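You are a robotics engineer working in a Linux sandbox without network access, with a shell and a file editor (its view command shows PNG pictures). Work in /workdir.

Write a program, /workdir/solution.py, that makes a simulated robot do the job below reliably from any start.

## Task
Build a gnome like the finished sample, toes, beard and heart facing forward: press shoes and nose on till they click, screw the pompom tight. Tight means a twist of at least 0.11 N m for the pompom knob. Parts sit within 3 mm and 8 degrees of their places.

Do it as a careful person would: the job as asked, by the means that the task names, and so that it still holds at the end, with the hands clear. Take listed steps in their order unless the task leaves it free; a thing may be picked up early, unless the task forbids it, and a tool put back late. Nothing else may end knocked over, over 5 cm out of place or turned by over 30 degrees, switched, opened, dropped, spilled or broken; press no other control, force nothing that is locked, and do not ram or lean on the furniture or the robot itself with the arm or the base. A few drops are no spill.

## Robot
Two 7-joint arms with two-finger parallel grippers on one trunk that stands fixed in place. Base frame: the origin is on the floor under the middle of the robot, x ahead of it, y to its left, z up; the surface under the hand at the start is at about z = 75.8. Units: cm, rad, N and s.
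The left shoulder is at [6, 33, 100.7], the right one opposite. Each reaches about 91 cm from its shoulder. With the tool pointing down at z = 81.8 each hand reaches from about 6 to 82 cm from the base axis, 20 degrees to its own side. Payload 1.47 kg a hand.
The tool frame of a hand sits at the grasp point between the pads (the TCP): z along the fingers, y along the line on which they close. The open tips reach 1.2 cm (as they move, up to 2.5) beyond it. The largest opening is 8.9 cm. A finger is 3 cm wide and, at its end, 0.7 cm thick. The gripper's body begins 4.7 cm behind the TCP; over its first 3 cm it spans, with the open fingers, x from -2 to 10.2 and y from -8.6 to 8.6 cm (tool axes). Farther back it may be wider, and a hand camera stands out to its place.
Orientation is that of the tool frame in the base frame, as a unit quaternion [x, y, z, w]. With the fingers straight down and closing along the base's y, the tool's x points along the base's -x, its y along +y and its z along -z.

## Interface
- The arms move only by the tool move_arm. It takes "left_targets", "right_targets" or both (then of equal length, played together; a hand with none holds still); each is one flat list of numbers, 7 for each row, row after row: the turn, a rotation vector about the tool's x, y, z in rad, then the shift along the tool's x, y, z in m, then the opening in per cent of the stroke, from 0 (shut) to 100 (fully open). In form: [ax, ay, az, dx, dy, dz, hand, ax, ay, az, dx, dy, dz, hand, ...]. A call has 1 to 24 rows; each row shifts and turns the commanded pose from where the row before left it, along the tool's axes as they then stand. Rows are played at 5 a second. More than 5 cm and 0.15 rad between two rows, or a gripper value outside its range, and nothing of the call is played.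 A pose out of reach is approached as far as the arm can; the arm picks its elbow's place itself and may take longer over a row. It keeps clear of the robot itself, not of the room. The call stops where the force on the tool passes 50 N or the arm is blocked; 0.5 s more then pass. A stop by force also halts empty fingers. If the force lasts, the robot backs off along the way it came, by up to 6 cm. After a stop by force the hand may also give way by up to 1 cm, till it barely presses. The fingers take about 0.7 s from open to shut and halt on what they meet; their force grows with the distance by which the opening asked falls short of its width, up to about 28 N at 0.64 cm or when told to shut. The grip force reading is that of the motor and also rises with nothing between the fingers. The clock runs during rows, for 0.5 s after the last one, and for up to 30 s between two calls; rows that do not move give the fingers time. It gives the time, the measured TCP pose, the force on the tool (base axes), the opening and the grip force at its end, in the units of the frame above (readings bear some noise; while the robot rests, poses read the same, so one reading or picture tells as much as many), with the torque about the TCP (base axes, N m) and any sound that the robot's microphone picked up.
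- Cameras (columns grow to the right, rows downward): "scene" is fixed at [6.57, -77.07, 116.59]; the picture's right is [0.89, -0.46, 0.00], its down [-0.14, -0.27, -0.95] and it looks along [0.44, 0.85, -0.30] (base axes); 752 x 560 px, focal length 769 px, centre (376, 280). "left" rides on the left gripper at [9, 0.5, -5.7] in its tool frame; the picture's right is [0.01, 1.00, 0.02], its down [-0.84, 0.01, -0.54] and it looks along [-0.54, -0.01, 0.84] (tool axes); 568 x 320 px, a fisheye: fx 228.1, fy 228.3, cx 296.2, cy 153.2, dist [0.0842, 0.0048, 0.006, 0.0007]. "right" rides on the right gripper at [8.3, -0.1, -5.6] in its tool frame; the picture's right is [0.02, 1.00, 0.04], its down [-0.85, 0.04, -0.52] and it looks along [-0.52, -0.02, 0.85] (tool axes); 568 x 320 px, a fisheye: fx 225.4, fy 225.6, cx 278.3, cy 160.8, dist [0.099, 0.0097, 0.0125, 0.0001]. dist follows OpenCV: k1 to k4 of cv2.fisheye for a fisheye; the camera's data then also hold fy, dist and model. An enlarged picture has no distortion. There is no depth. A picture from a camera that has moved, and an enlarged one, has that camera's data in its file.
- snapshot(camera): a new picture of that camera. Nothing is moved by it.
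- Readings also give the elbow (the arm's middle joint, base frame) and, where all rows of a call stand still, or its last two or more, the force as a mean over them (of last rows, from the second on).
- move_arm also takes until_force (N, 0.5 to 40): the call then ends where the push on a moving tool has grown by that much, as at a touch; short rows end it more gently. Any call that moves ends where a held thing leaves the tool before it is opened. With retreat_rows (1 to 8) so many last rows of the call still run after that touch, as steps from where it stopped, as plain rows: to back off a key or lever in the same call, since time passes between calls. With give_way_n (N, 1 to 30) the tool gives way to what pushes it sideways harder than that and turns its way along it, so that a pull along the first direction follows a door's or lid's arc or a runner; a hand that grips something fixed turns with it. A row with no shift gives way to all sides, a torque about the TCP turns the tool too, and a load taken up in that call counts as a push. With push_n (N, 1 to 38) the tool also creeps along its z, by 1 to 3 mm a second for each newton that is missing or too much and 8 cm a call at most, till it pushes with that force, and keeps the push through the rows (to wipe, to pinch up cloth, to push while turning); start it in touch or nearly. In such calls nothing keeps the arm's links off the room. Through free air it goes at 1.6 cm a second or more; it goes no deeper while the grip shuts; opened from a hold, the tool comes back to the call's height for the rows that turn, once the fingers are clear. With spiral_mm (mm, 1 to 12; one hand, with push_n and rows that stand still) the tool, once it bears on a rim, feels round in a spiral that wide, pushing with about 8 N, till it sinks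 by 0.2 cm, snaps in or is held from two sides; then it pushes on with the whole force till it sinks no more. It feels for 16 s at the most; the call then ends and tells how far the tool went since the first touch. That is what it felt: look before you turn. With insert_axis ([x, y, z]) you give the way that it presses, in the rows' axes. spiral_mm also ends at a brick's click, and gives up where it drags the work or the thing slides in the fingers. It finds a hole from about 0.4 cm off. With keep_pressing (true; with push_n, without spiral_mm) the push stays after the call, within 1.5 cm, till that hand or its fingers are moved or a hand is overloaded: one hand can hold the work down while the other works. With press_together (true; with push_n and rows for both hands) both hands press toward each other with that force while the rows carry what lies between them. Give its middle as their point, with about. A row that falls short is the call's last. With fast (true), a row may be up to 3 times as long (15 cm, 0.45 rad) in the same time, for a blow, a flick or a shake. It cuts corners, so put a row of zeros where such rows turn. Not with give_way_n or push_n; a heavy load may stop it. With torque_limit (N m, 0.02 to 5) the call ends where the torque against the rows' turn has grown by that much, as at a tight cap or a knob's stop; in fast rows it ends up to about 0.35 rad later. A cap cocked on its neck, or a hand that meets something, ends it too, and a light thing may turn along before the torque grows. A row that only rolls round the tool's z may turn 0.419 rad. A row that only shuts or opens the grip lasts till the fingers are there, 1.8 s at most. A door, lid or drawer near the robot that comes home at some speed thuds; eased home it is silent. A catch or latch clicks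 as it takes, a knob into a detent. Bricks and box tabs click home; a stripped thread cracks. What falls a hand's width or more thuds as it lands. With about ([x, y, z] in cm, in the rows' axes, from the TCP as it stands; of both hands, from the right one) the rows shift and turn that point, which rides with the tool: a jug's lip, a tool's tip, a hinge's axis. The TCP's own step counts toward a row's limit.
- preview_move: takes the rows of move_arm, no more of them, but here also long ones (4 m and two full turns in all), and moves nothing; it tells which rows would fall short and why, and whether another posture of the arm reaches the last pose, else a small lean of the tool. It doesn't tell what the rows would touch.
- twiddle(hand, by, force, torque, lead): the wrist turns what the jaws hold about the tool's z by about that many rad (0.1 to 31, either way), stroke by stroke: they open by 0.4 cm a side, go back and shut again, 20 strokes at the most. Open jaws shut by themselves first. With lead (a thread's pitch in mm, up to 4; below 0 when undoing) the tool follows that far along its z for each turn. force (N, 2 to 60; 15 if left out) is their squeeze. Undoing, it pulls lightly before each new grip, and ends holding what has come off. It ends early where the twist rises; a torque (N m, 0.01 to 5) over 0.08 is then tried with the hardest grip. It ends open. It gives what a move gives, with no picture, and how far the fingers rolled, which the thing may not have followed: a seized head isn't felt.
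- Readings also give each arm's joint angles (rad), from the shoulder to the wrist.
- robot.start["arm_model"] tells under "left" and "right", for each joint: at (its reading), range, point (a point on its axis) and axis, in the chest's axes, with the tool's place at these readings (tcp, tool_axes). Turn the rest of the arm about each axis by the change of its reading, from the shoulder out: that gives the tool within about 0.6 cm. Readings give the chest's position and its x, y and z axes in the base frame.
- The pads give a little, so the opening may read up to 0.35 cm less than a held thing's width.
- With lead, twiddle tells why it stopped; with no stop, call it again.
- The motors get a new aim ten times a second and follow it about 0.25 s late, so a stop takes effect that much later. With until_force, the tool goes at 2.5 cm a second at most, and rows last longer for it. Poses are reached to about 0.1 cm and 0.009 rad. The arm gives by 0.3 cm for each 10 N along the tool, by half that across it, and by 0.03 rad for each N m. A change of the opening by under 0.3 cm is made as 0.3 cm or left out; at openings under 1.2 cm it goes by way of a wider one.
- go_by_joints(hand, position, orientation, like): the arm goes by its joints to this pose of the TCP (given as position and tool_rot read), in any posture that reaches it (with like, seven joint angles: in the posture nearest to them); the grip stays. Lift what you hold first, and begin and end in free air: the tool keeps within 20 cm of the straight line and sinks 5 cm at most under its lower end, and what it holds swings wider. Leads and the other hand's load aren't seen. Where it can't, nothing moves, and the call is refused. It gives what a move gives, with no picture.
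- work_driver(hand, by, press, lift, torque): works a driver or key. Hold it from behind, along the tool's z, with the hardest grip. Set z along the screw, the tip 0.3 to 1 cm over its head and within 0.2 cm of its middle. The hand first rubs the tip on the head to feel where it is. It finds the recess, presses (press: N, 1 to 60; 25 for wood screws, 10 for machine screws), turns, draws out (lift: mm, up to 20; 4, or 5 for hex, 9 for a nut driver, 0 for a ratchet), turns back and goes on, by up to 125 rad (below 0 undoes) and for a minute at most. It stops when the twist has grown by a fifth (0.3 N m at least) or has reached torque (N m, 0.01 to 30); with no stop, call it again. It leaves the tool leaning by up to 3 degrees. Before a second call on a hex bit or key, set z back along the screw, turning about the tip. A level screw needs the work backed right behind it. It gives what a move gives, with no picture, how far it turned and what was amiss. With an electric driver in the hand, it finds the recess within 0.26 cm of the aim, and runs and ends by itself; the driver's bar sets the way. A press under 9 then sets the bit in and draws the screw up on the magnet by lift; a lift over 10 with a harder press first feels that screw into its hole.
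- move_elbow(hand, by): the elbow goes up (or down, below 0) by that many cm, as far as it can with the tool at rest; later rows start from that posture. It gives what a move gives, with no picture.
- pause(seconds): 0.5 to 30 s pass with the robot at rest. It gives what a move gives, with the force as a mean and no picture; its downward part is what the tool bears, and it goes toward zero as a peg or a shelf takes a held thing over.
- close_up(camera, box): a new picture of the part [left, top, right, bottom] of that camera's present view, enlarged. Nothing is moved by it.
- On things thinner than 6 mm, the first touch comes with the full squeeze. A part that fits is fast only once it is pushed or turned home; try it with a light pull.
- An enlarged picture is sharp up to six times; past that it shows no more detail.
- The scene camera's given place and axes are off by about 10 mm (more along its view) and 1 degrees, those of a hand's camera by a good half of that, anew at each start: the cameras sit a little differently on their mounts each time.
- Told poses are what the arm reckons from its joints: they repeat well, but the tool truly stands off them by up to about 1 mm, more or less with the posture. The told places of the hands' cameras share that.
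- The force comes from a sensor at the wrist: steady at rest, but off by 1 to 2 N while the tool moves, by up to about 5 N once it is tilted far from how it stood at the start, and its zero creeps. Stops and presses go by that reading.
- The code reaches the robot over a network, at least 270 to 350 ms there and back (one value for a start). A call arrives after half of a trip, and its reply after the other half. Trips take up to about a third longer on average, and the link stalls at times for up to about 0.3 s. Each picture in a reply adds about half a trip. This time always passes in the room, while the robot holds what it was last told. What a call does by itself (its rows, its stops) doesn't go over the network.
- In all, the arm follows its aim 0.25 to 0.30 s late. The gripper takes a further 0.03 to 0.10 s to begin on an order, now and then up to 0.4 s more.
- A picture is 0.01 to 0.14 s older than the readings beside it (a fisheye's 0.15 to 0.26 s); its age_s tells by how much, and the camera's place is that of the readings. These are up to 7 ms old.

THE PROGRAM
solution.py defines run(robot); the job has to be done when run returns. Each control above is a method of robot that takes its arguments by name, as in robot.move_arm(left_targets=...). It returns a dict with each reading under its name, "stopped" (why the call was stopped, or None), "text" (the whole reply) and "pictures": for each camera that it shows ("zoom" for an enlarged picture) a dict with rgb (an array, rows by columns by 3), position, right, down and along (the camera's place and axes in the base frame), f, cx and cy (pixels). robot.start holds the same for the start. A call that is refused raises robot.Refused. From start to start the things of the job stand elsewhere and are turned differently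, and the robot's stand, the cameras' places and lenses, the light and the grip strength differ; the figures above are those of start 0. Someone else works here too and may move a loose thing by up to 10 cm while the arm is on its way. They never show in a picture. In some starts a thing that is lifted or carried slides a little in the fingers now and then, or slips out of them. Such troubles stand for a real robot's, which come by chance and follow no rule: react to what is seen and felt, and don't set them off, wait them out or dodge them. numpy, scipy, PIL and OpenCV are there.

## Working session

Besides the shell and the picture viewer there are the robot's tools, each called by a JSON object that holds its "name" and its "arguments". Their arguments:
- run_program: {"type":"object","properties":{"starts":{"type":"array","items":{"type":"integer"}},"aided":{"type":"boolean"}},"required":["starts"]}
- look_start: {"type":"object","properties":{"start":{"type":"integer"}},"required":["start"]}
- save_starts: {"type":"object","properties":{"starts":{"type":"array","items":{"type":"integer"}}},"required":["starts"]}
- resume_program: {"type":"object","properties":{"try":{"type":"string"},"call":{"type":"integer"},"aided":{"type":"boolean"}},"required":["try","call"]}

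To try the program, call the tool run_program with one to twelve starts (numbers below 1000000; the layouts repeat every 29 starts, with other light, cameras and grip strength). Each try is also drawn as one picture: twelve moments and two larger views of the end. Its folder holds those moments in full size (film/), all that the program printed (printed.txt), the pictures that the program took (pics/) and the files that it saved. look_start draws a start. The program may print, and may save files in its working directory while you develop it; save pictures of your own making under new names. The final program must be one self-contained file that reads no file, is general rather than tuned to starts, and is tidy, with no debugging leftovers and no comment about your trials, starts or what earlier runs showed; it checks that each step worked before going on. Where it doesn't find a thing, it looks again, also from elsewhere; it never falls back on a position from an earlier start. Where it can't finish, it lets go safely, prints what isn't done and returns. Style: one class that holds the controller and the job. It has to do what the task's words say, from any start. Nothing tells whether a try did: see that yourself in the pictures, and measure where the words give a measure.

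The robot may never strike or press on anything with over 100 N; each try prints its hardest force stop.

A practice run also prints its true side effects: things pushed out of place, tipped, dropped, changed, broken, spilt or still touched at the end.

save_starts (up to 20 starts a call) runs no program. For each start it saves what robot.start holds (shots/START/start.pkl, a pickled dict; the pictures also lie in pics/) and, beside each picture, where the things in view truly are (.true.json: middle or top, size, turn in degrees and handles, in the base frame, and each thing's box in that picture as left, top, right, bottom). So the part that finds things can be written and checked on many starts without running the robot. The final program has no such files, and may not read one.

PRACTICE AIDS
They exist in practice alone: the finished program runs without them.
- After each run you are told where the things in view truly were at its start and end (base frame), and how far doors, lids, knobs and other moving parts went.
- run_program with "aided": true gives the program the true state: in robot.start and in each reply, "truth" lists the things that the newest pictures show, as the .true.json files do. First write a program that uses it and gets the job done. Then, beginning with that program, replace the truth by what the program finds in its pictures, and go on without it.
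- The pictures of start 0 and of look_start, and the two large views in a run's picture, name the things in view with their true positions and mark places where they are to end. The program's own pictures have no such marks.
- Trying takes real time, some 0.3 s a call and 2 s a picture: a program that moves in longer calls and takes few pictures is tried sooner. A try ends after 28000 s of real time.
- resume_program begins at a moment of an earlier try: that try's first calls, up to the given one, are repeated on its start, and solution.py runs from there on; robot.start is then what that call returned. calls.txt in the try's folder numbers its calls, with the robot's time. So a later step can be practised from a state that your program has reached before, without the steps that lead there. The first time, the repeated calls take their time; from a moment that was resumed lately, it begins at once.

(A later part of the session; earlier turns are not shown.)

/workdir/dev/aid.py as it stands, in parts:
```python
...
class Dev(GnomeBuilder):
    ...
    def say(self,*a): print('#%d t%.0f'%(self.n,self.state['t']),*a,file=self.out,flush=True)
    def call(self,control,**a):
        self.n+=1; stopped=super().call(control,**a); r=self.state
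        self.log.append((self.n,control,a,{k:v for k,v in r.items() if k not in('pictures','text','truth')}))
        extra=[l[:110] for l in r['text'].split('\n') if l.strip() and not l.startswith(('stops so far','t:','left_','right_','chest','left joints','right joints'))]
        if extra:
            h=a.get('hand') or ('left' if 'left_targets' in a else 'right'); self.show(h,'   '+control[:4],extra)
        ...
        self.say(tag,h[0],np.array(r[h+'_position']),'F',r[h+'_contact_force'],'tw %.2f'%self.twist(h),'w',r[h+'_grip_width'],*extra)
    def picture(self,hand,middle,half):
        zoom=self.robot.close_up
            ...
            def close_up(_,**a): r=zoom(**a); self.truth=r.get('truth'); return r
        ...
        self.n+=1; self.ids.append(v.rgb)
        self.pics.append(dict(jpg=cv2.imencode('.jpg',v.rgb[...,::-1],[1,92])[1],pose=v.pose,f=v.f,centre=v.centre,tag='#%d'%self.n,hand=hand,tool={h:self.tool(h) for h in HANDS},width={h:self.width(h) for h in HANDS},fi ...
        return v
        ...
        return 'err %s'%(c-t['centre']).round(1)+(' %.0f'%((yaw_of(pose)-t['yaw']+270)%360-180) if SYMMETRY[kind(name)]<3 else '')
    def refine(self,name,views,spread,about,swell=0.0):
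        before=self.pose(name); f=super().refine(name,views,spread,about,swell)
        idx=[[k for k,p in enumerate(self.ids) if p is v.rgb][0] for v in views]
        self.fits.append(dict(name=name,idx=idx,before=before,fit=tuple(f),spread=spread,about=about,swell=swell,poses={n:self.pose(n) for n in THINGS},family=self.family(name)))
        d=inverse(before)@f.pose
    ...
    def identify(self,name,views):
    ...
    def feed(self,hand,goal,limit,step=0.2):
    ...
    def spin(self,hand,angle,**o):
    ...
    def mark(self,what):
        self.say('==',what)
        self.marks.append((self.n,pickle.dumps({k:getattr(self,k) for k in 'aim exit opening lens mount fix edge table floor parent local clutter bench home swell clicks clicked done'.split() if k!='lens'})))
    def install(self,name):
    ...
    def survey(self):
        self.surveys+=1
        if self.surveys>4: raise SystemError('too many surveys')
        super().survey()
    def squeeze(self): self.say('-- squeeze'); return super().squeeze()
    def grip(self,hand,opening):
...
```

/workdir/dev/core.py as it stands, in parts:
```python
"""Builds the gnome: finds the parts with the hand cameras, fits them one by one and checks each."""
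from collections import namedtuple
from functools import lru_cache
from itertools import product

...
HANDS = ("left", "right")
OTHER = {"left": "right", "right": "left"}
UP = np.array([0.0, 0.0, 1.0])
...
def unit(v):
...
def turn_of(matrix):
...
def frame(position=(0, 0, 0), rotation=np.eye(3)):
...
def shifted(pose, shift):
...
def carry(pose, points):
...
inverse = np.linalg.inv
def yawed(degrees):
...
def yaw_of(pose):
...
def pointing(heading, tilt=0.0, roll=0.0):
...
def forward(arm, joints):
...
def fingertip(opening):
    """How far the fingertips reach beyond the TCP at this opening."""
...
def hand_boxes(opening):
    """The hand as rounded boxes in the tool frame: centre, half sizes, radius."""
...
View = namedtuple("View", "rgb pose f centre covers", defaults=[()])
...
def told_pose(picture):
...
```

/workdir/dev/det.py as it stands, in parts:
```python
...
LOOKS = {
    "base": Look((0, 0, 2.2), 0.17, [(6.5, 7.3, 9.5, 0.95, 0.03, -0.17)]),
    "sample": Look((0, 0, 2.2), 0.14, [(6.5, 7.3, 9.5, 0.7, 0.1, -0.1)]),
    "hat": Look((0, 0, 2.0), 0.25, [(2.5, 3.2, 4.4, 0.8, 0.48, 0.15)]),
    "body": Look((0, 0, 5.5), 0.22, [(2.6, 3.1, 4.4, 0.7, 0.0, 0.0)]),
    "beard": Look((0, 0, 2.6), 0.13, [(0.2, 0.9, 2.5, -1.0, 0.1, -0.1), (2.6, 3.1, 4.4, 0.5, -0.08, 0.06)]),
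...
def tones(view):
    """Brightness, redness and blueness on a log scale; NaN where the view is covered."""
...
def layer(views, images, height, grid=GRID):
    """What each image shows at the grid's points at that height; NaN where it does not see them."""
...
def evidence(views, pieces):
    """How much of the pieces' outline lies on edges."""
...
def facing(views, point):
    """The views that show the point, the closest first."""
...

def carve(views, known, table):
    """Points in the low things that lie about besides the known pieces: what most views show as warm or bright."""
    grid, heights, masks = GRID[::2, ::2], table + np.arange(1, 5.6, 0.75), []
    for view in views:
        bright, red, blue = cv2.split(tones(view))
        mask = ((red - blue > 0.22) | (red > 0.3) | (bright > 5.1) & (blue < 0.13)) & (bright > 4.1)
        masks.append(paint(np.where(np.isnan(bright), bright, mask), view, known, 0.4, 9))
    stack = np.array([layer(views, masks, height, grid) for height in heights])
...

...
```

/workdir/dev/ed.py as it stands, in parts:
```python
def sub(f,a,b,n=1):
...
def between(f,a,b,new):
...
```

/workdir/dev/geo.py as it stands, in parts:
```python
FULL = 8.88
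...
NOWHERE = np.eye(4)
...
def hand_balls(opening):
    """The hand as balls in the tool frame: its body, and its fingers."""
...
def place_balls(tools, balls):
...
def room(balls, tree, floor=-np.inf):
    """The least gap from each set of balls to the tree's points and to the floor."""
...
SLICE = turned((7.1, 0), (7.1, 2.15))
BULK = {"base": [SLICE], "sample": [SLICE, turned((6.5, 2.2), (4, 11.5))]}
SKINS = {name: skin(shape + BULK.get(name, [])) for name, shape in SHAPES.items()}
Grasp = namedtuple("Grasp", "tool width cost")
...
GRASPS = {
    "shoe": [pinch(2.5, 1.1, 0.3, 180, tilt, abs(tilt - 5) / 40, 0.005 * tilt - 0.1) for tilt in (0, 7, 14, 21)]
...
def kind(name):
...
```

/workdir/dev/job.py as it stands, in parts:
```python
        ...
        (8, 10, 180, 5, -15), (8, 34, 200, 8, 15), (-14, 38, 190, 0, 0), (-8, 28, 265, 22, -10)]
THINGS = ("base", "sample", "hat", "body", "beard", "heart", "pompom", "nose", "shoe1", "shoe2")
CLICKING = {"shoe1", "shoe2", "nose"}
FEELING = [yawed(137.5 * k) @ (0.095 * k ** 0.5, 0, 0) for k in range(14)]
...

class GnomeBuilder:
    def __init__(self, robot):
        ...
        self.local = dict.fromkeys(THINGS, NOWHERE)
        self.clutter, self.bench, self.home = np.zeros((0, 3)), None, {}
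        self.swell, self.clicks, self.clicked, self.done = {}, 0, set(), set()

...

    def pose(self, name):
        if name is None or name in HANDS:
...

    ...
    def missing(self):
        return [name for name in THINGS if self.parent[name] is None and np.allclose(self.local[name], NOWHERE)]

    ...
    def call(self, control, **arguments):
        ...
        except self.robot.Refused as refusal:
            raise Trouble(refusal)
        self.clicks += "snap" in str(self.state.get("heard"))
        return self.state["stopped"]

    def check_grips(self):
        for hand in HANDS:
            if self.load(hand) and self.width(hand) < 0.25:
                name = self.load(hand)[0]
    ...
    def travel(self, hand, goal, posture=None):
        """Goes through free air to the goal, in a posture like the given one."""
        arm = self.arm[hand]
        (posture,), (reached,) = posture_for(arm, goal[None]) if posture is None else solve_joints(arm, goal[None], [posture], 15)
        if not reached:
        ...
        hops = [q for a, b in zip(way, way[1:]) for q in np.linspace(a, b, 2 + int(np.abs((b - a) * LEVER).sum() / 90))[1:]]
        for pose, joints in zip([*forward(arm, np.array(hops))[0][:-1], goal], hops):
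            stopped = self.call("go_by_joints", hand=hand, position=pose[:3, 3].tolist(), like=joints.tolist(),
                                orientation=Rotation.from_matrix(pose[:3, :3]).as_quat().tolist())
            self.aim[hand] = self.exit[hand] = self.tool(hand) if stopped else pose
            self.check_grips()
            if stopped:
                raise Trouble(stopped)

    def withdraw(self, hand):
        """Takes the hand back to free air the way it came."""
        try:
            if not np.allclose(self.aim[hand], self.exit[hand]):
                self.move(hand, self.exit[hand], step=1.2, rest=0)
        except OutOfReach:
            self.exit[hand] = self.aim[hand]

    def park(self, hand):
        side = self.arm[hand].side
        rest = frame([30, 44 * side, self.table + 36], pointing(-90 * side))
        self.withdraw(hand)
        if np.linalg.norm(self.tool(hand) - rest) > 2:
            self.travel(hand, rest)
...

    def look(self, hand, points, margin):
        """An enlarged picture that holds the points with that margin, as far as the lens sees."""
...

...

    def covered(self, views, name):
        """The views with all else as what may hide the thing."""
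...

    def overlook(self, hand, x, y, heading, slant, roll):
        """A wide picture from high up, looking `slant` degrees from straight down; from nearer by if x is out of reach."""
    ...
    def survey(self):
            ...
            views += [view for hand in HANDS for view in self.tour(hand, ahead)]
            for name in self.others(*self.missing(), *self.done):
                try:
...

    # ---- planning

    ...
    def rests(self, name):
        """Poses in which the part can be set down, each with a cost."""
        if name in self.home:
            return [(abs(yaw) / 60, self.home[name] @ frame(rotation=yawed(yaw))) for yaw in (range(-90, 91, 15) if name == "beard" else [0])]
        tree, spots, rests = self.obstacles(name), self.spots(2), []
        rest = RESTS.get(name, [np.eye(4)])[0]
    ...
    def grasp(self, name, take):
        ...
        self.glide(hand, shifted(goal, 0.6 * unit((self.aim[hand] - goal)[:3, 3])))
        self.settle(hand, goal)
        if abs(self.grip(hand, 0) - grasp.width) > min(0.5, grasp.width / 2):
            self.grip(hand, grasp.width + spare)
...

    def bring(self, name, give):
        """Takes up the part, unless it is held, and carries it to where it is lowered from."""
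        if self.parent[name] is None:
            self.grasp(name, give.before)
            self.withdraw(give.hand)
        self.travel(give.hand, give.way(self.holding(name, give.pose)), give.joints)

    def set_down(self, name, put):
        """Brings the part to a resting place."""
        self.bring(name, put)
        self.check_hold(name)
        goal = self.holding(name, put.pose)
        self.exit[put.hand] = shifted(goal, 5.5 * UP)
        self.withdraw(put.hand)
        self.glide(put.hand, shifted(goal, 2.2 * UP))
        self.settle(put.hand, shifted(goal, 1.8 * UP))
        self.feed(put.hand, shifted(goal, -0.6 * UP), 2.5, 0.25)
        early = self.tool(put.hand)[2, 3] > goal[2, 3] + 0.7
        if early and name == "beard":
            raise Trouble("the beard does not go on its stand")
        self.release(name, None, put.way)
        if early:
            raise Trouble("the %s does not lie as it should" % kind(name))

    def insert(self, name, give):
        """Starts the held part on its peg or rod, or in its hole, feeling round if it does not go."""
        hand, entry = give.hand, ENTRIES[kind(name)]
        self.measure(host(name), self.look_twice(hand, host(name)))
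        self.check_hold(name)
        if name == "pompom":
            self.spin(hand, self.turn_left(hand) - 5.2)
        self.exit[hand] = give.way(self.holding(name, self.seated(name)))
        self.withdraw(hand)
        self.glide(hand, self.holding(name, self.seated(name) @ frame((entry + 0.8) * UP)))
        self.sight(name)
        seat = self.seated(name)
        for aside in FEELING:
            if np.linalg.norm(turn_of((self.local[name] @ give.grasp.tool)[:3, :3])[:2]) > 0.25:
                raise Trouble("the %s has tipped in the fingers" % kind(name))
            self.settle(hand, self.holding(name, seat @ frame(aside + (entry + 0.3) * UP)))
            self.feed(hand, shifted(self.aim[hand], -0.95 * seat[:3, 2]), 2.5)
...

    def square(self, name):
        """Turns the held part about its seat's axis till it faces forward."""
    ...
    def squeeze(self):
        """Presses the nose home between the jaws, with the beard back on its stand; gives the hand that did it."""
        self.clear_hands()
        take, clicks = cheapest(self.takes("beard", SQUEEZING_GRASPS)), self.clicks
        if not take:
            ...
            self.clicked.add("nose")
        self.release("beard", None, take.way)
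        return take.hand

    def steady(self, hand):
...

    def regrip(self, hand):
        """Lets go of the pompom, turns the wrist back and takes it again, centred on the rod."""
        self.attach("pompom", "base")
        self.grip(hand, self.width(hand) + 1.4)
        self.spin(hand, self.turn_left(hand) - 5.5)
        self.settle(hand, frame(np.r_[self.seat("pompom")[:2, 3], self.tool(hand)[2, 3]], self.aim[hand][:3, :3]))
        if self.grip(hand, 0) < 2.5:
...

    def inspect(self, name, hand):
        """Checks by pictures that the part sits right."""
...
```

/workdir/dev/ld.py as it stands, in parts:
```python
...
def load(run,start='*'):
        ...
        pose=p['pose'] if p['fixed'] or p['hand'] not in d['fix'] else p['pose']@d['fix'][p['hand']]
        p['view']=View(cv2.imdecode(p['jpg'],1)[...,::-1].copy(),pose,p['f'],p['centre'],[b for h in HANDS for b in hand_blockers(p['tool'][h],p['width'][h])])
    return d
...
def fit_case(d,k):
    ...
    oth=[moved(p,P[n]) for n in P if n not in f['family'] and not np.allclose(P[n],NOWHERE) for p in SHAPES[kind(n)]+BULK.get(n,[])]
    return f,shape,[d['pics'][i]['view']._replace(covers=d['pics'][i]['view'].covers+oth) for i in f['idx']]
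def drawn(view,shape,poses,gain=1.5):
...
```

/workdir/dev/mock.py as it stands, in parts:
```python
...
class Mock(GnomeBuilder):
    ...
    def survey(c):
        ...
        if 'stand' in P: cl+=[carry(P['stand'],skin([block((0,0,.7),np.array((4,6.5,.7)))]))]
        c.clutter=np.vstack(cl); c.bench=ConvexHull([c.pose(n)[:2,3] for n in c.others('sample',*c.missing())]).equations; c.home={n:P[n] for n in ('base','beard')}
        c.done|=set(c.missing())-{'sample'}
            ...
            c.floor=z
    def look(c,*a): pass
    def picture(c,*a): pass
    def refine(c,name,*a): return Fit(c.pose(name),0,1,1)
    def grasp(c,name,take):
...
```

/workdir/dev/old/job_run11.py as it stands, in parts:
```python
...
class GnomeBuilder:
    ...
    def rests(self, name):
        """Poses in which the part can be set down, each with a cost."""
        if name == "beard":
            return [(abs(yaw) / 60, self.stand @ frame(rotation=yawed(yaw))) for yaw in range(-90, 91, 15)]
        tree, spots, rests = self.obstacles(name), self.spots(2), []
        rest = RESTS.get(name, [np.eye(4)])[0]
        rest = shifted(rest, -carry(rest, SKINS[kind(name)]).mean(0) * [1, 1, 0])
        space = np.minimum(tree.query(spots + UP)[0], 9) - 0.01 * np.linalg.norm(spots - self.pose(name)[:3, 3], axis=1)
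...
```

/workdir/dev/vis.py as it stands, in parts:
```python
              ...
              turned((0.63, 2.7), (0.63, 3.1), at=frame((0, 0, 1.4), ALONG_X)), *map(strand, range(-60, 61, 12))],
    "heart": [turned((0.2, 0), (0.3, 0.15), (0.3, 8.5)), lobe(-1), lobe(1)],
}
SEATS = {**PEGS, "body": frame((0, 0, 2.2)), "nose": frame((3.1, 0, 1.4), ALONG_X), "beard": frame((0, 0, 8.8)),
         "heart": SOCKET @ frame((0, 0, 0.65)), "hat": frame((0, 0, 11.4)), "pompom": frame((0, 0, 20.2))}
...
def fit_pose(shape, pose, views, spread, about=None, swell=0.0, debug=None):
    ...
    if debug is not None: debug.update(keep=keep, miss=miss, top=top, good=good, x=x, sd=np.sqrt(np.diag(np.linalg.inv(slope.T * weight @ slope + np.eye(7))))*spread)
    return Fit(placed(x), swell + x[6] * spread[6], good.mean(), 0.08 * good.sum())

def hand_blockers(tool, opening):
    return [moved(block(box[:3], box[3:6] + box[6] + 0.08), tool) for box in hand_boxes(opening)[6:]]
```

View /workdir/pics/a.png

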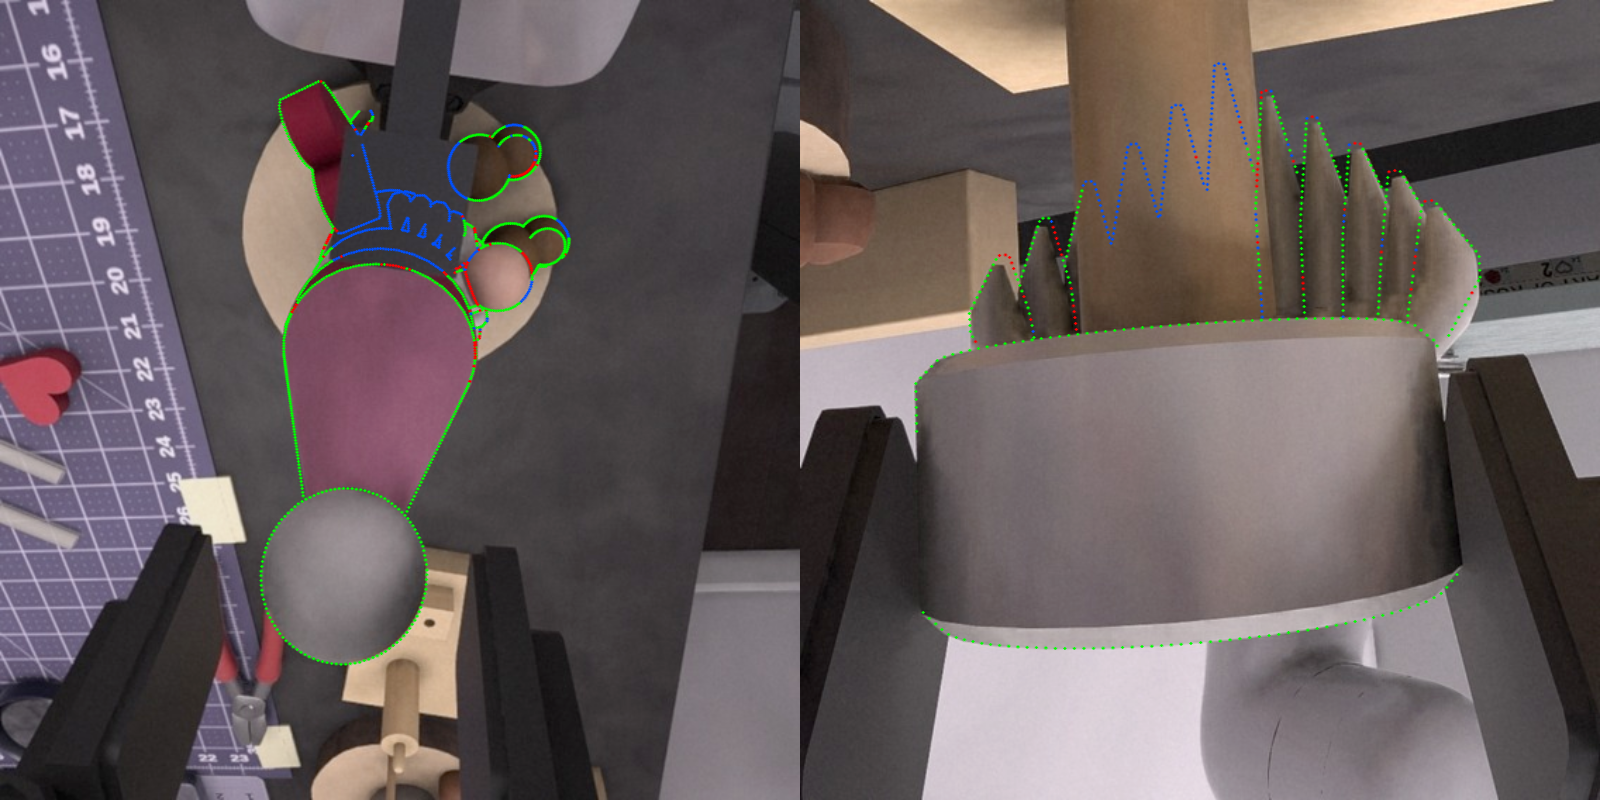

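```bash
cd /workdir/dev; cp job.py old/job_r13.py; cat > e1.py <<'E'
from ed import *
J='job.py'
sub('core.py','from collections import namedtuple','from collections import Counter, namedtuple')
sub('core.py','from itertools import product','from itertools import chain, product')
# shapes
sub('vis.py','''    "heart": [turned((0.2, 0), (0.3, 0.15), (0.3, 8.5)), lobe(-1), lobe(1)],
''','''    "heart": [turned((0.2, 0), (0.3, 0.15), (0.3, 8.5)), lobe(-1), lobe(1)],
    "stand": [turned((0.95, -6.8), (0.95, -0.05)), turned((0.35, 0), (0.35, 1.4))],
''')
between('vis.py','def hand_blockers',None,'''def hand_blockers(tool, opening):
    """The hand as pieces that may hide something: six of its body, then those of its fingers."""
    return [moved(block(box[:3], box[3:6] + box[6] + 0.08), tool) for box in hand_boxes(opening)]

def ball_blocker(ball):
    return turned(*ball[3] * np.array([(0.4, -0.9), (0.9, -0.4), (0.9, 0.4), (0.4, 0.9)]), at=frame(ball[:3]), sides=8)

''')
sub('geo.py','BULK = {"base": [SLICE], ','BULK = {"heart": [block((0, 0, 9.9), np.array((0.7, 0.25, 1.3)))], "base": [SLICE], ')
sub('det.py','''        bright, red, blue = cv2.split(tones(view))
        mask = ((red - blue > 0.22) | (red > 0.3) | (bright > 5.1) & (blue < 0.13)) & (bright > 4.1)
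''','''        image = tones(view)
        bare = layer([view], [image], table, bench[None])[0, 0]
        bare = bare[np.isfinite(bare[:, 0])]
        bright, red, blue = cv2.split(image - np.median(bare, 0) if len(bare) > 10 else image * np.nan)
        mask = ((red - blue > 0.2) | (red > 0.25) | (bright > 0.6) & (blue < 0.13)) & (image[..., 0] > 4.1)
''')
sub('det.py','def carve(views, known, table):','def carve(views, known, table, bench):')
sub('det.py','what most views show as warm or bright."""','what most views show warmer or brighter than the bench."""')
sub(J,'"nose", "shoe1", "shoe2")\nCLICKING','"nose", "shoe1", "shoe2", "stand")\nCLICKING')
sub(J,'''class GnomeBuilder:''','''class Refusal(Trouble):
    """The robot refused a call."""

class GnomeBuilder:''')
sub(J,'raise Trouble(refusal)','raise Refusal(refusal)')
sub(J,'''self.clutter, self.bench, self.home = np.zeros((0, 3)), None, {}
''','''self.clutter, self.bench, self.watcher = np.zeros((0, 3)), None, None
        self.faults, self.surveyed = Counter(), False
''')
sub(J,'''    def pose(self, name):''','''    def pads(self, hand):
        """The tool's frame, moved to where the fingers hold things."""
        return self.tool(hand) @ frame((0, 0, fingertip(self.width(hand)) - 0.8))

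    def pose(self, name):''')
sub(J,'''        self.clicks += "snap" in str(self.state.get("heard"))
        return self.state["stopped"]

    def check_grips(self):
        for hand in HANDS:
            if self.load(hand) and self.width(hand) < 0.25:''','''        self.clicks += "snap" in str(self.state.get("heard"))
        return self.state["stopped"]

    def check_grips(self):
        for hand in HANDS:
            if self.load(hand) and (self.width(hand) < 0.25 or "(%s hand): the held thing left" % hand in str(self.state["stopped"])):''')
between(J,'''        for pose, joints in zip([*forward(arm, np.array(hops))''','    def withdraw','''        for pose, joints in zip([*forward(arm, np.array(hops))[0][:-1], goal], hops):
            try:
                self.hop(hand, pose, joints)
            finally:
                self.exit[hand] = self.aim[hand]

    def hop(self, hand, pose, joints):
        """One leg of a route; where the robot will not go by its joints, the hand feels its way along the same line."""
        try:
            stopped = self.call("go_by_joints", hand=hand, position=pose[:3, 3].tolist(), like=joints.tolist(),
                                orientation=Rotation.from_matrix(pose[:3, :3]).as_quat().tolist())
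        except Refusal:
            for via in [*forward(self.arm[hand], np.linspace(self.joints(hand), joints, 5)[1:-1])[0], pose]:
                self.glide(hand, via)
            return
        self.aim[hand] = self.tool(hand) if stopped else pose
        self.check_grips()
        if stopped:
            raise Trouble(stopped)

''')
sub(J,'''        arm = self.arm[hand]
        (posture,), (reached,)''','''        arm, self.watcher = self.arm[hand], None
        (posture,), (reached,)''')
between(J,'    def picture','    def look(','''    def blockers(self, hand):
        """What of the robot may hide something from the hand's camera."""
        other = OTHER[hand]
        links = map(ball_blocker, self.posed(other, self.joints(other))[1][0, 7:20])
        return [*hand_blockers(self.tool(hand), self.width(hand))[6:], *hand_blockers(self.tool(other), self.width(other)), *links]

    def picture(self, hand, middle, half):
        """An enlarged picture of a square of the hand camera's view."""
        shot = self.robot.close_up(camera=hand, box=np.r_[middle - half, middle + half].tolist())["pictures"]["zoom"]
        pose = told_pose(shot) @ self.fix.get(hand, np.eye(4))
        return View(shot["rgb"], pose, shot["f"], np.array([shot["cx"], shot["cy"]]) - 0.5, self.blockers(hand))

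''')
between(J,'    def covered','    def overlook','''    def look_together(self, hand, points, margin):
        """The hand's picture of the points, and the other hand's if it is watching."""
        views = [self.look(hand, points, margin)]
        if self.watcher is not None:
            view = self.look(OTHER[hand], points, margin)
            views.append(view._replace(pose=shifted(view.pose, self.watcher)))
        return views

    def watch(self, hand, names, points, headings, elevation=40):
        """Takes the empty hand to where it sees these points of the things, if it can along one of the headings."""
        covers, tools, costs = self.solids(self.others(*names)) + self.blockers(hand)[8:], [], []
        for heading, slant, distance in product(range(0, 360, 20), (65, 50, 35, 15), (22, 30, 40)):
            eye, rotation = points.mean(0) - distance * pointing(heading, slant)[:, 2], pointing(heading, slant - 42)
            aside = min(abs((heading - wanted + 180) % 360 - 180) for wanted in headings)
            tools.append(frame(eye - rotation @ self.mount[hand][:3, 3], rotation))
            costs.append(8 * hidden(eye, points, covers).mean() + aside / 25 + abs(90 - slant - elevation) / 25 + distance / 25)
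        awkward, joints = self.run_cost(hand, np.array(tools), np.array(tools), FULL, self.obstacles())
        balls = self.posed(hand, joints)[1]
        costs = costs + awkward + 4 * penalty(self.body_gap(hand, balls) - 6, 5) + 4 * penalty(room(balls[:, :19], self.obstacles(), self.table) - 1, 4)
        if costs.min() == np.inf:
            raise Trouble("the %s hand gets no sight of the %s" % (hand, kind(names[0])))
        self.grip(hand, FULL)
        self.travel(hand, tools[costs.argmin()], joints[costs.argmin()])
        self.move(hand, self.aim[hand], rest=0)

    def post_watcher(self, name):
        """Has the free hand watch the held part from the side, with its camera placed against the part."""
        holder = self.parent[name]
        hand, pads = OTHER[holder], self.pads(holder)
        across = yaw_of(pads @ frame(rotation=yawed(90)))
        self.watch(hand, [name], carry(self.pose(name), np.outer([-0.5, -0.3, 0, 0.5, SKINS[kind(name)][:, 2].max()], UP)), [across, across + 180], 30)
        fit = self.refine(name, [self.look(hand, self.surface(self.family(name)), 1.5)], [0.04] * 3 + [0.2] * 3 + [0.01], pads)
        if fit.support > 0.6:
            self.watcher = (pads - fit.pose @ inverse(self.pose(name)) @ pads)[:3, 3]

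    def covered(self, views, name):
        """The views with all else as what may hide the thing."""
        others = self.solids(self.others(name, *self.missing())) + [moved(piece, self.pose("heart")) for piece in BULK["heart"]]
        return [view._replace(covers=view.covers + others) for view in views]

    def refine(self, name, views, spread, about, swell=0.0, guesses=()):
        """Fits the thing to the views near where it is thought to be; if it is not there, farther off and near the guesses."""
        shape, views = self.pieces(self.family(name), name), self.covered(views, name)
        best, guesses = fit_pose(shape, self.pose(name), views, spread, about, swell), chain([self.pose(name)], guesses)
        while best.support < 0.8 and (guess := next(guesses, None)) is not None:
            fit = fit_pose(shape, guess, views, np.r_[2.5 * np.array(spread[:6]), spread[6]], about, swell)
            best = fit if fit.support > best.support + 0.07 else best
        return best

    def turned_round(self, name, views):
        """Yields the likeliest pose of a part that may have turned on its seat."""
        if self.parent[name] == "base" and SYMMETRY[kind(name)] < 3:
            shape, views = self.pieces(self.family(name), name), self.covered(views, name)
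            yield max((self.seat(name) @ frame(rotation=yawed(yaw)) for yaw in range(0, 360, 6)),
                      key=lambda pose: evidence(views, [moved(piece, pose) for piece in shape]))

    def measure(self, name, views):
        """Places the thing anew by the views; one that they hardly show stays as it is."""
        turning = 0.001 if SYMMETRY[kind(name)] > 2 else 0.03 if name == "base" else 0.08
        leaning = 0.02 if self.parent[name] in HANDS or name == "heart" else 0.003
        if name == "base":
            self.attach(name, None, frame(self.pose(name)[:3, 3], yawed(yaw_of(self.pose(name)))))
        about = self.pose(name) if self.parent[name] else frame(self.surface([name]).mean(0))
        fit = self.refine(name, views, [leaning, leaning, turning, 0.3, 0.3, 0.15, 0.01], about, guesses=self.turned_round(name, views))
        if fit.length < 3:
            return
        if fit.support < 0.55:
            raise Trouble("the %s is not where it was" % kind(name))
        self.attach(name, self.parent[name], fit.pose)

    def glance(self, hand):
        """Makes sure, from where the hand is, that nobody has moved one of the tall things since the last survey."""
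        for name in () if self.surveyed else ("base", "body", "hat"):
            if self.parent[name] is None:
                view = self.look(hand, self.surface(self.family(name)), 1.5)
                fit = self.refine(name, [view], [0.002] * 3 + [0.2] * 3 + [0.01], self.pose(name))
                if fit.length > 12 and fit.support < 0.35:
                    raise Trouble("the %s is not where it was" % name)

    def check_hold(self, name, fresh=False, views=()):
        """Finds how the part sits in the fingers: a fresh grip centres and turns it, later it may slide between the pads."""
        hand, points = self.parent[name], self.surface(self.family(name))
        about, spread = self.pads(hand), [0.015, 0.04, 0.04, 0.12, 0.02, 0.12, 0.002]
        drops = np.arange(0.7, 0.6 * (points[:, 2].max() - about[2, 3]) + 1.2, 0.7)
        if fresh:
            about[:3, :3] = yawed(yaw_of(about @ frame(rotation=yawed(90))) - 90)
            spread, drops, self.swell[name] = [0.01, 0.01, 0.1, 0.03, 0.1, 0.03, 0.03], [], 0.0
        fit = self.refine(name, [*self.look_together(hand, points, 1.2), *views], spread, about, self.swell[name],
                          [shifted(self.pose(name), -drop * UP) for drop in drops])
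        if fit.support < 0.45:
            raise Trouble("the %s is not in the hand as it should be" % kind(name))
        self.attach(name, hand, fit.pose)
        self.swell[name] = fit.swell

    def sight(self, name):
        """Places the held part and the mouth of its seat against each other by close pictures of both."""
        mouth = self.seat(name) @ frame((0, 0, ENTRIES[kind(name)]))
        views = self.look_together(self.parent[name], mouth[None, :3, 3], 2.2)
        self.check_hold(name, views=views)
        fit = self.refine(host(name), views, [0.001, 0.001, 0.001, 0.08, 0.08, 0.03, 0.01], mouth)
        if fit.support > 0.6:
            self.attach(host(name), self.parent[host(name)], fit.pose)

''')
sub('vis.py','good.mean(), 0.08 * good.sum())','good.mean(), 0.08 * len(good))')
between(J,'            for name in self.others(*self.missing(), *self.done):','    # ---- planning','''            for name in self.others("stand", *self.missing(), *self.done):
                try:
                    self.measure(name, facing(views, self.pose(name)[:3, 3])[:5])
                except Trouble:
                    self.attach(name, None, NOWHERE)
            for name in self.missing():
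                self.identify(name, views)
            if not self.missing():
                break
        self.floor = self.table
        if set(self.missing()) - {"sample"}:
            raise Trouble("cannot find: " + ", ".join(self.missing()))
        if self.parent["beard"] is None and self.pose("beard")[2, 3] > self.table + 6:
            self.attach("stand", None, self.pose("beard"))
        if self.bench is None:
            self.bench = ConvexHull([self.pose(name)[:2, 3] for name in self.others("sample")]).equations
        self.clutter, self.surveyed = carve(views, self.solids(THINGS), self.table, self.spots(2)[:, :2]), True

''')
sub(J,'return [name for name in THINGS if self.parent[name] is None and np.allclose(self.local[name], NOWHERE)]',
      'return [name for name in THINGS if kind(name) in LOOKS and self.parent[name] is None and np.allclose(self.local[name], NOWHERE)]')
sub(J,'''        if name in self.home:
            return [(abs(yaw) / 60, self.home[name] @ frame(rotation=yawed(yaw))) for yaw in (range(-90, 91, 15) if name == "beard" else [0])]
''','''        if name == "beard":
            return [(abs(yaw) / 60, self.pose("stand") @ frame(rotation=yawed(yaw))) for yaw in range(-90, 91, 15)]
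        if name == "base":
            return [(0, frame((*self.pose(name)[:2, 3], self.table), yawed(yaw_of(self.pose(name)))))]
''')
sub(J,'''        self.settle(hand, goal)
        if abs(self.grip(hand, 0)''','''        if room(place_balls(goal[None], hand_balls(grasp.width)[1]), cKDTree(np.zeros((1, 3))), self.table)[0] < 0.1:
            self.settle(hand, shifted(goal, 0.25 * UP))
            self.feed(hand, shifted(goal, -0.15 * UP), 1.2, 0.1)
        else:
            self.settle(hand, goal)
        if abs(self.grip(hand, 0)''')
between(J,'    def bring','    def square','''    def bring(self, name, give):
        """Takes up the part, unless it is held, and carries it to where it is lowered from."""
        if self.parent[name] != give.hand:
            self.grasp(name, give.before)
            self.glide(give.hand, self.exit[give.hand])
            self.glance(OTHER[give.hand])
        self.travel(give.hand, give.way(self.holding(name, give.pose)), give.joints)

    def set_down(self, name, put):
        """Brings the part to a resting place, by feel from higher up if it is unclear how it is held."""
        self.bring(name, put)
        hand, above = put.hand, 1.8
        try:
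            self.check_hold(name)
        except Trouble:
            above = 5.0
        goal = self.holding(name, put.pose)
        self.exit[hand] = shifted(goal, 5.5 * UP)
        self.withdraw(hand)
        for aside in FEELING if name == "beard" else FEELING[:1]:
            self.settle(hand, shifted(goal, 2 * aside + above * UP))
            self.feed(hand, shifted(goal, 2 * aside - 0.6 * UP), 2.5, 0.25)
            if self.tool(hand)[2, 3] < goal[2, 3] + 0.7:
                return self.release(name, None, put.way)
        self.release(name, None, put.way)
        raise Trouble("the %s does not lie as it should" % kind(name))

    def insert(self, name, give):
        """Starts the held part on its peg or rod, or in its hole, feeling round if it does not go."""
        hand, entry = give.hand, ENTRIES[kind(name)]
        self.check_hold(name)
        self.measure(host(name), self.look_twice(hand, host(name)))
        if name == "pompom":
            self.spin(hand, self.turn_left(hand) - 5.2)
        self.exit[hand] = give.way(self.holding(name, self.seated(name)))
        self.withdraw(hand)
        self.glide(hand, self.holding(name, self.seated(name) @ frame((entry + 0.8) * UP)))
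        for attempt, aside in enumerate(FEELING[:1] + FEELING):
            if attempt == (name != "heart") and not self.load(OTHER[hand]):
                self.post_watcher(name)
            self.sight(name)
            if np.linalg.norm(turn_of((self.local[name] @ give.grasp.tool)[:3, :3])[:2]) > 0.25:
                raise Trouble("the %s has tipped in the fingers" % kind(name))
            seat = self.seated(name)
            self.settle(hand, self.holding(name, seat @ frame(aside + (entry + 0.3) * UP)))
            self.feed(hand, shifted(self.aim[hand], -0.95 * seat[:3, 2]), 2.5)
            if self.height(name) < entry - 0.3:
                return
            self.move(hand, shifted(self.aim[hand], 0.8 * seat[:3, 2]))
        raise Trouble("the %s does not go on" % kind(name))

    def lower(self, name, give):
        """Slides the part down to its seat and lets it go; the hat just above it, so as not to turn the beard."""
        hand = give.hand
        if self.height(name) > 2:
            self.glide(hand, shifted(self.aim[hand], (0.7 - self.height(name)) * UP))
        self.square(name)
        self.feed(hand, shifted(self.aim[hand], ((0.25 if name == "hat" else -0.8) - self.height(name)) * UP), 8 if name == "heart" else 2)
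        if self.height(name) > 0.7:
            raise Trouble("the %s does not go down" % kind(name))
        self.release(name, "base", give.way)

''')
sub(J,'''    def regrip(self, hand):
        """Lets go of the pompom, turns the wrist back and takes it again, centred on the rod."""
        self.attach("pompom", "base")
''','''    def regrip(self, hand):
        """Lets go of the pompom, turns the wrist back and takes it again, centred on the rod and clear of the hat."""
''')
sub(J,'''frame(np.r_[self.seat("pompom")[:2, 3], self.tool(hand)[2, 3]], self.aim[hand][:3, :3])''','''frame((self.seat("pompom") @ GRASPS["pompom"][0].tool)[:3, 3], self.aim[hand][:3, :3])''')
sub(J,'''with the beard back on its stand; gives the hand that did it."""
        self.clear_hands()
''','''with the beard back on its stand."""
''')
sub(J,'''        self.release("beard", None, take.way)
        return take.hand
''','''        self.release("beard", None, take.way)
        self.clear_hands()
''')
between(J,'    def inspect',None,'''    def inspect(self, name):
        """Checks by pictures from two sides that the part sits right, and that those before it still do."""
        holder, views = host(name), []
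        self.attach(name, holder, self.seated(name))
        parts = [part for part in self.family(holder)[1:] if self.faults[part] < 3]
        telling = [part for part in parts if part not in ("body", "beard", "hat")] or [name]
        points = np.array([self.surface([part]).mean(0) for part in telling])
        hand = "left" if points[:, 1].mean() > 0 else "right"
        for aside in (-40, 40):
            self.watch(hand, telling, points, [yaw_of(self.pose(holder)) + 180 + aside], 50)
            views.append(self.look(hand, self.surface(self.family(holder)), 1.0))
        self.park(hand)
        self.measure(holder, views)
        for part in parts:
            self.done.discard(part)
            self.faults[part] += 1
            self.measure(part, views)
            off = inverse(self.seated(part)) @ self.pose(part)
            if np.linalg.norm(off[:3, 3]) < 0.3 and abs(yaw_of(off)) < 5:
                self.attach(part, host(part), self.seated(part) @ frame(rotation=off[:3, :3]))
                self.done.add(part)
                self.faults[part] -= 1

    def make_way(self, name):
        """Moves what keeps the part from its seat: what was stacked on it, the base, or the part itself."""
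        if self.parent[name]:
            if self.parent["hat"] is None or self.parent["pompom"]:
                raise Trouble("no hand gets at the %s" % kind(name))
            self.done.discard("hat")
            self.set_down("hat", self.plan_rest("hat", self.to_seat("hat", holds(GRASPS["hat"]))))
        elif name != "nose" and self.seat_cost(name) == np.inf:
            self.set_down("base", self.plan_base(name))
        else:
            self.set_down(name, self.plan_rest(name, self.takes(name, GRASPS[kind(name)] + SHIFTING_GRASPS.get(kind(name), []))))
        self.clear_hands()

    def install(self, name):
        """Fits one part, or makes way for it if no hand can bring it to its seat."""
        hold, give = self.plan_meeting() if name == "nose" else (None, cheapest(self.to_seat(name, self.takes(name, GRASPS[kind(name)]))))
        if not give or name == "hat" and self.seat_cost(name) == np.inf:
            return self.make_way(name)
        if hold:
            self.bring("beard", hold)
            self.check_hold("beard")
        if self.parent[name]:
            self.grasp(name, give)
        else:
            self.bring(name, give)
            self.insert(name, give)
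        if name == "pompom":
            self.screw(give, self.steady(OTHER[give.hand]))
        else:
            (self.press if name in CLICKING else self.lower)(name, give)
        self.clear_hands()
        if name == "nose" and name not in self.clicked:
            self.squeeze()
        if name in CLICKING - self.clicked:
            raise Trouble("the %s did not click" % kind(name))
        self.done.add(name)
        self.inspect(name)

    def clear_hands(self):
        """Sets down what the hands hold and parks them."""
        for hand in sorted(HANDS, key=lambda hand: ("beard" in self.load(hand), bool(self.load(hand)))):
            self.withdraw(hand)
            for name in self.load(hand)[:1]:
                self.set_down(name, self.plan_rest(name, holds([Grasp(inverse(self.local[name]), round(self.width(hand), 1), 0)], [hand])))
            self.park(hand)

    def build(self):
        tries, unsure = Counter(), True
        while (name := next((name for name in SEATS if name not in self.done), None)) and tries[name] < 8:
            tries[name] += 1
            try:
                self.surveyed = False
                if unsure:
                    self.clear_hands()
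                    self.survey()
                unsure = True
                self.install(name)
                unsure = False
            except Trouble as trouble:
                print("%s: %s" % (name, trouble))
        print("not done: " + ", ".join(name for name in SEATS if name not in self.done) if name else "the gnome is built")

''')
A='aid.py'
sub(A,'bench home swell','bench faults swell')
sub(A,'def refine(self,name,views,spread,about,swell=0.0):','def refine(self,name,views,spread,about,swell=0.0,guesses=()):')
sub(A,'f=super().refine(name,views,spread,about,swell)','f=super().refine(name,views,spread,about,swell,guesses)')
sub(A,"self.n+=1; stopped=super().call(control,**a); r=self.state","""self.n+=1
        try: stopped=super().call(control,**a)
        except Refusal as e: self.say('-- refused',e,a if control!='move_arm' else ''); raise
        r=self.state""")
sub(A,"fixed=hand in self.fix,","fixed=hand in self.fix,balls=self.posed(OTHER[hand],self.joints(OTHER[hand]))[1][0,7:20],")
sub(A,"family=self.family(name)))","family=self.family(name),eyes=[v.pose for v in views]))")
sub(A,"    def squeeze(self)","    def post_watcher(self,name): self.say('-- watcher'); super().post_watcher(name); self.say('  shift',self.watcher)\n    def inspect(self,name): self.say('  inspect'); super().inspect(name)\n    def squeeze(self)")
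sub(A,"self.surveys>4","self.surveys>5")
sub('ld.py',"[b for h in HANDS for b in hand_blockers(p['tool'][h],p['width'][h])])","[b for h in HANDS for b in hand_blockers(p['tool'][h],p['width'][h])[6*(h==p['hand']):]]+[ball_blocker(b) for b in p.get('balls',[])])")
sub('ld.py',"return f,shape,[d['pics'][i]['view']._replace(covers=d['pics'][i]['view'].covers+oth) for i in f['idx']]","oth+=[moved(p,P['heart']) for p in BULK['heart']]\n    V=[d['pics'][i]['view'] for i in f['idx']]\n    return f,shape,[v._replace(covers=v.covers+oth,pose=e) for v,e in zip(V,f.get('eyes',[v.pose for v in V]))]")
sub('mock.py',"c.home={n:P[n] for n in ('base','beard')}","c.attach('stand',None,P['beard'])")
sub('mock.py',"c.others('sample',*c.missing())","c.others('sample','stand',*c.missing())")
sub('mock.py',"def refine(c,name,*a): return Fit(c.pose(name),0,1,1)","def refine(c,name,*a,**k): return Fit(c.pose(name),0,1,9)")
sub('mock.py',"def look(c,*a): pass","def look(c,*a): return View(0,np.eye(4),0,0)\n    def watch(c,h,n,p,hd,*a):\n        super().watch(h,n,p,hd,*a); e=p.mean(0)-(c.tool(h)@c.mount[h])[:3,3]\n        if os.environ.get('W'): c.o+=' (%d %d)'%(min(abs((np.degrees(np.arctan2(e[1],e[0]))-w+180)%360-180) for w in hd),-np.degrees(np.arcsin(unit(e)[2])))")
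E
python e1.py && python --version && export OMP_NUM_THREADS=1 && (W=1 python mock.py 0 4 10 & W=1 python mock.py 11 12 8; wait)
```

```text
Python 3.13.15
11 sho:r0.4>0.9' (10 74) (10 39) sho:r0.1>3.2'' (9 55) (10 40) bod:r0.0>0.1 (9 55) (10 40) bea:l0.5>0.0 nos:r0.0>0.0 [>1.0] SQ bea:l0.6' (12 39) (12 39) bea:l0.0>0.1'' (9 54) (10 39) hea:l0.2>2.0' (0 24) (9 74) (10 40) hat:r0.5>1.1 (9 74) (10 40) pom:r0.0>0.2 steady (10 74) (10 39) 406 calls 14s
12 sho:l0.2>1.4 (8 39) (11 55) sho:r0.5>1.4' (7 39) (8 55) bod:r0.0>0.1 (7 39) (8 55) bea:r0.3>0.0 nos:l0.0>0.0 [>-0.3] SQ bea:l0.0 (13 39) (6 55) bea:l0.0>0.1' (8 40) (7 54) hea:r0.3>1.1' (2 39) (8 39) (7 55) hat:r0.0>1.0 (7 54) (12 54) pom:l0.0>0.0 steady (7 55) (12 54) 389 calls 21s
8 sho:r1.9>3.1 (7 40) (13 40) sho:r0.3>1.5 (7 40) (13 40) bod:r0.0>0.1 (7 40) (13 40) bea:l0.2>0.0 nos:r0.0>0.0 [>-0.3] SQ bea:l0.0' (0 55) (1 54) bea:l0.1>0.2' (7 40) (13 40) hea:l0.4>1.8' (3 24) (7 39) (13 39) hat:r0.5>1.1 (7 40) (13 39) pom:r0.5>0.5 steady (7 39) (12 40) 401 calls 17s
0 sho:r0.4>0.9 (13 40) (6 39) sho:r0.5>1.6 (14 40) (6 40) bod:r0.0>0.1 (13 39) (5 39) bea:l0.0>0.0 nos:r0.0>0.0' [>-0.5] SQ bea:l0.0 (4 54) (4 55) bea:l0.0>0.0' (13 39) (6 39) hea:l0.3>1.1'' (24 24) (13 39) (5 40) hat:l0.0>1.0 (14 54) (5 40) pom:r0.0>0.0 steady (14 54) (5 40) 376 calls 24s
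4 sho:l0.9>2.5 (11 55) (8 74) sho:l2.5>3.0 (11 55) (8 74) bod:r0.0>0.1 (11 55) (8 74) bea:l0.0>0.0 nos:r0.0>0.0 [>-0.3] SQ bea:r0.0 (6 40) (6 54) bea:l0.0>0.6' (11 39) (9 75) hea:r0.3>1.0' (39 24) (11 55) (9 74) hat:r0.0>1.0 (11 55) (9 74) pom:r0.0>0.0 steady (9 55) (9 54) 368 calls 21s
10 sho:r1.0>2.3' (22 39) (2 75) [ sho:r2.0>3.4] sho:r0.3>1.5' (1 39) (1 75) bod:r0.0>0.2 (1 39) (1 75) [ nos:r0.5>0.0] bea:l0.0>0.0 nos:r0.0>0.0 [>-0.5] SQ bea:l0.0 (8 55) (8 55) [ bea:l0.0>1.0] bea:l0.2>0.2' (2 39) (1 75) [ hea:l0.4>1.6] hea:l0.2>1.8' (48 25) (2 40) (2 75) [ bas:l0.3>0.3] [ hat:r0.0>1.0] hat:l0.5>1.2' (1 40) (2 74) [ pom:r0.0>-0.3] pom:l0.0>0.0 steady (2 39) (1 75) 525 calls 46s
```

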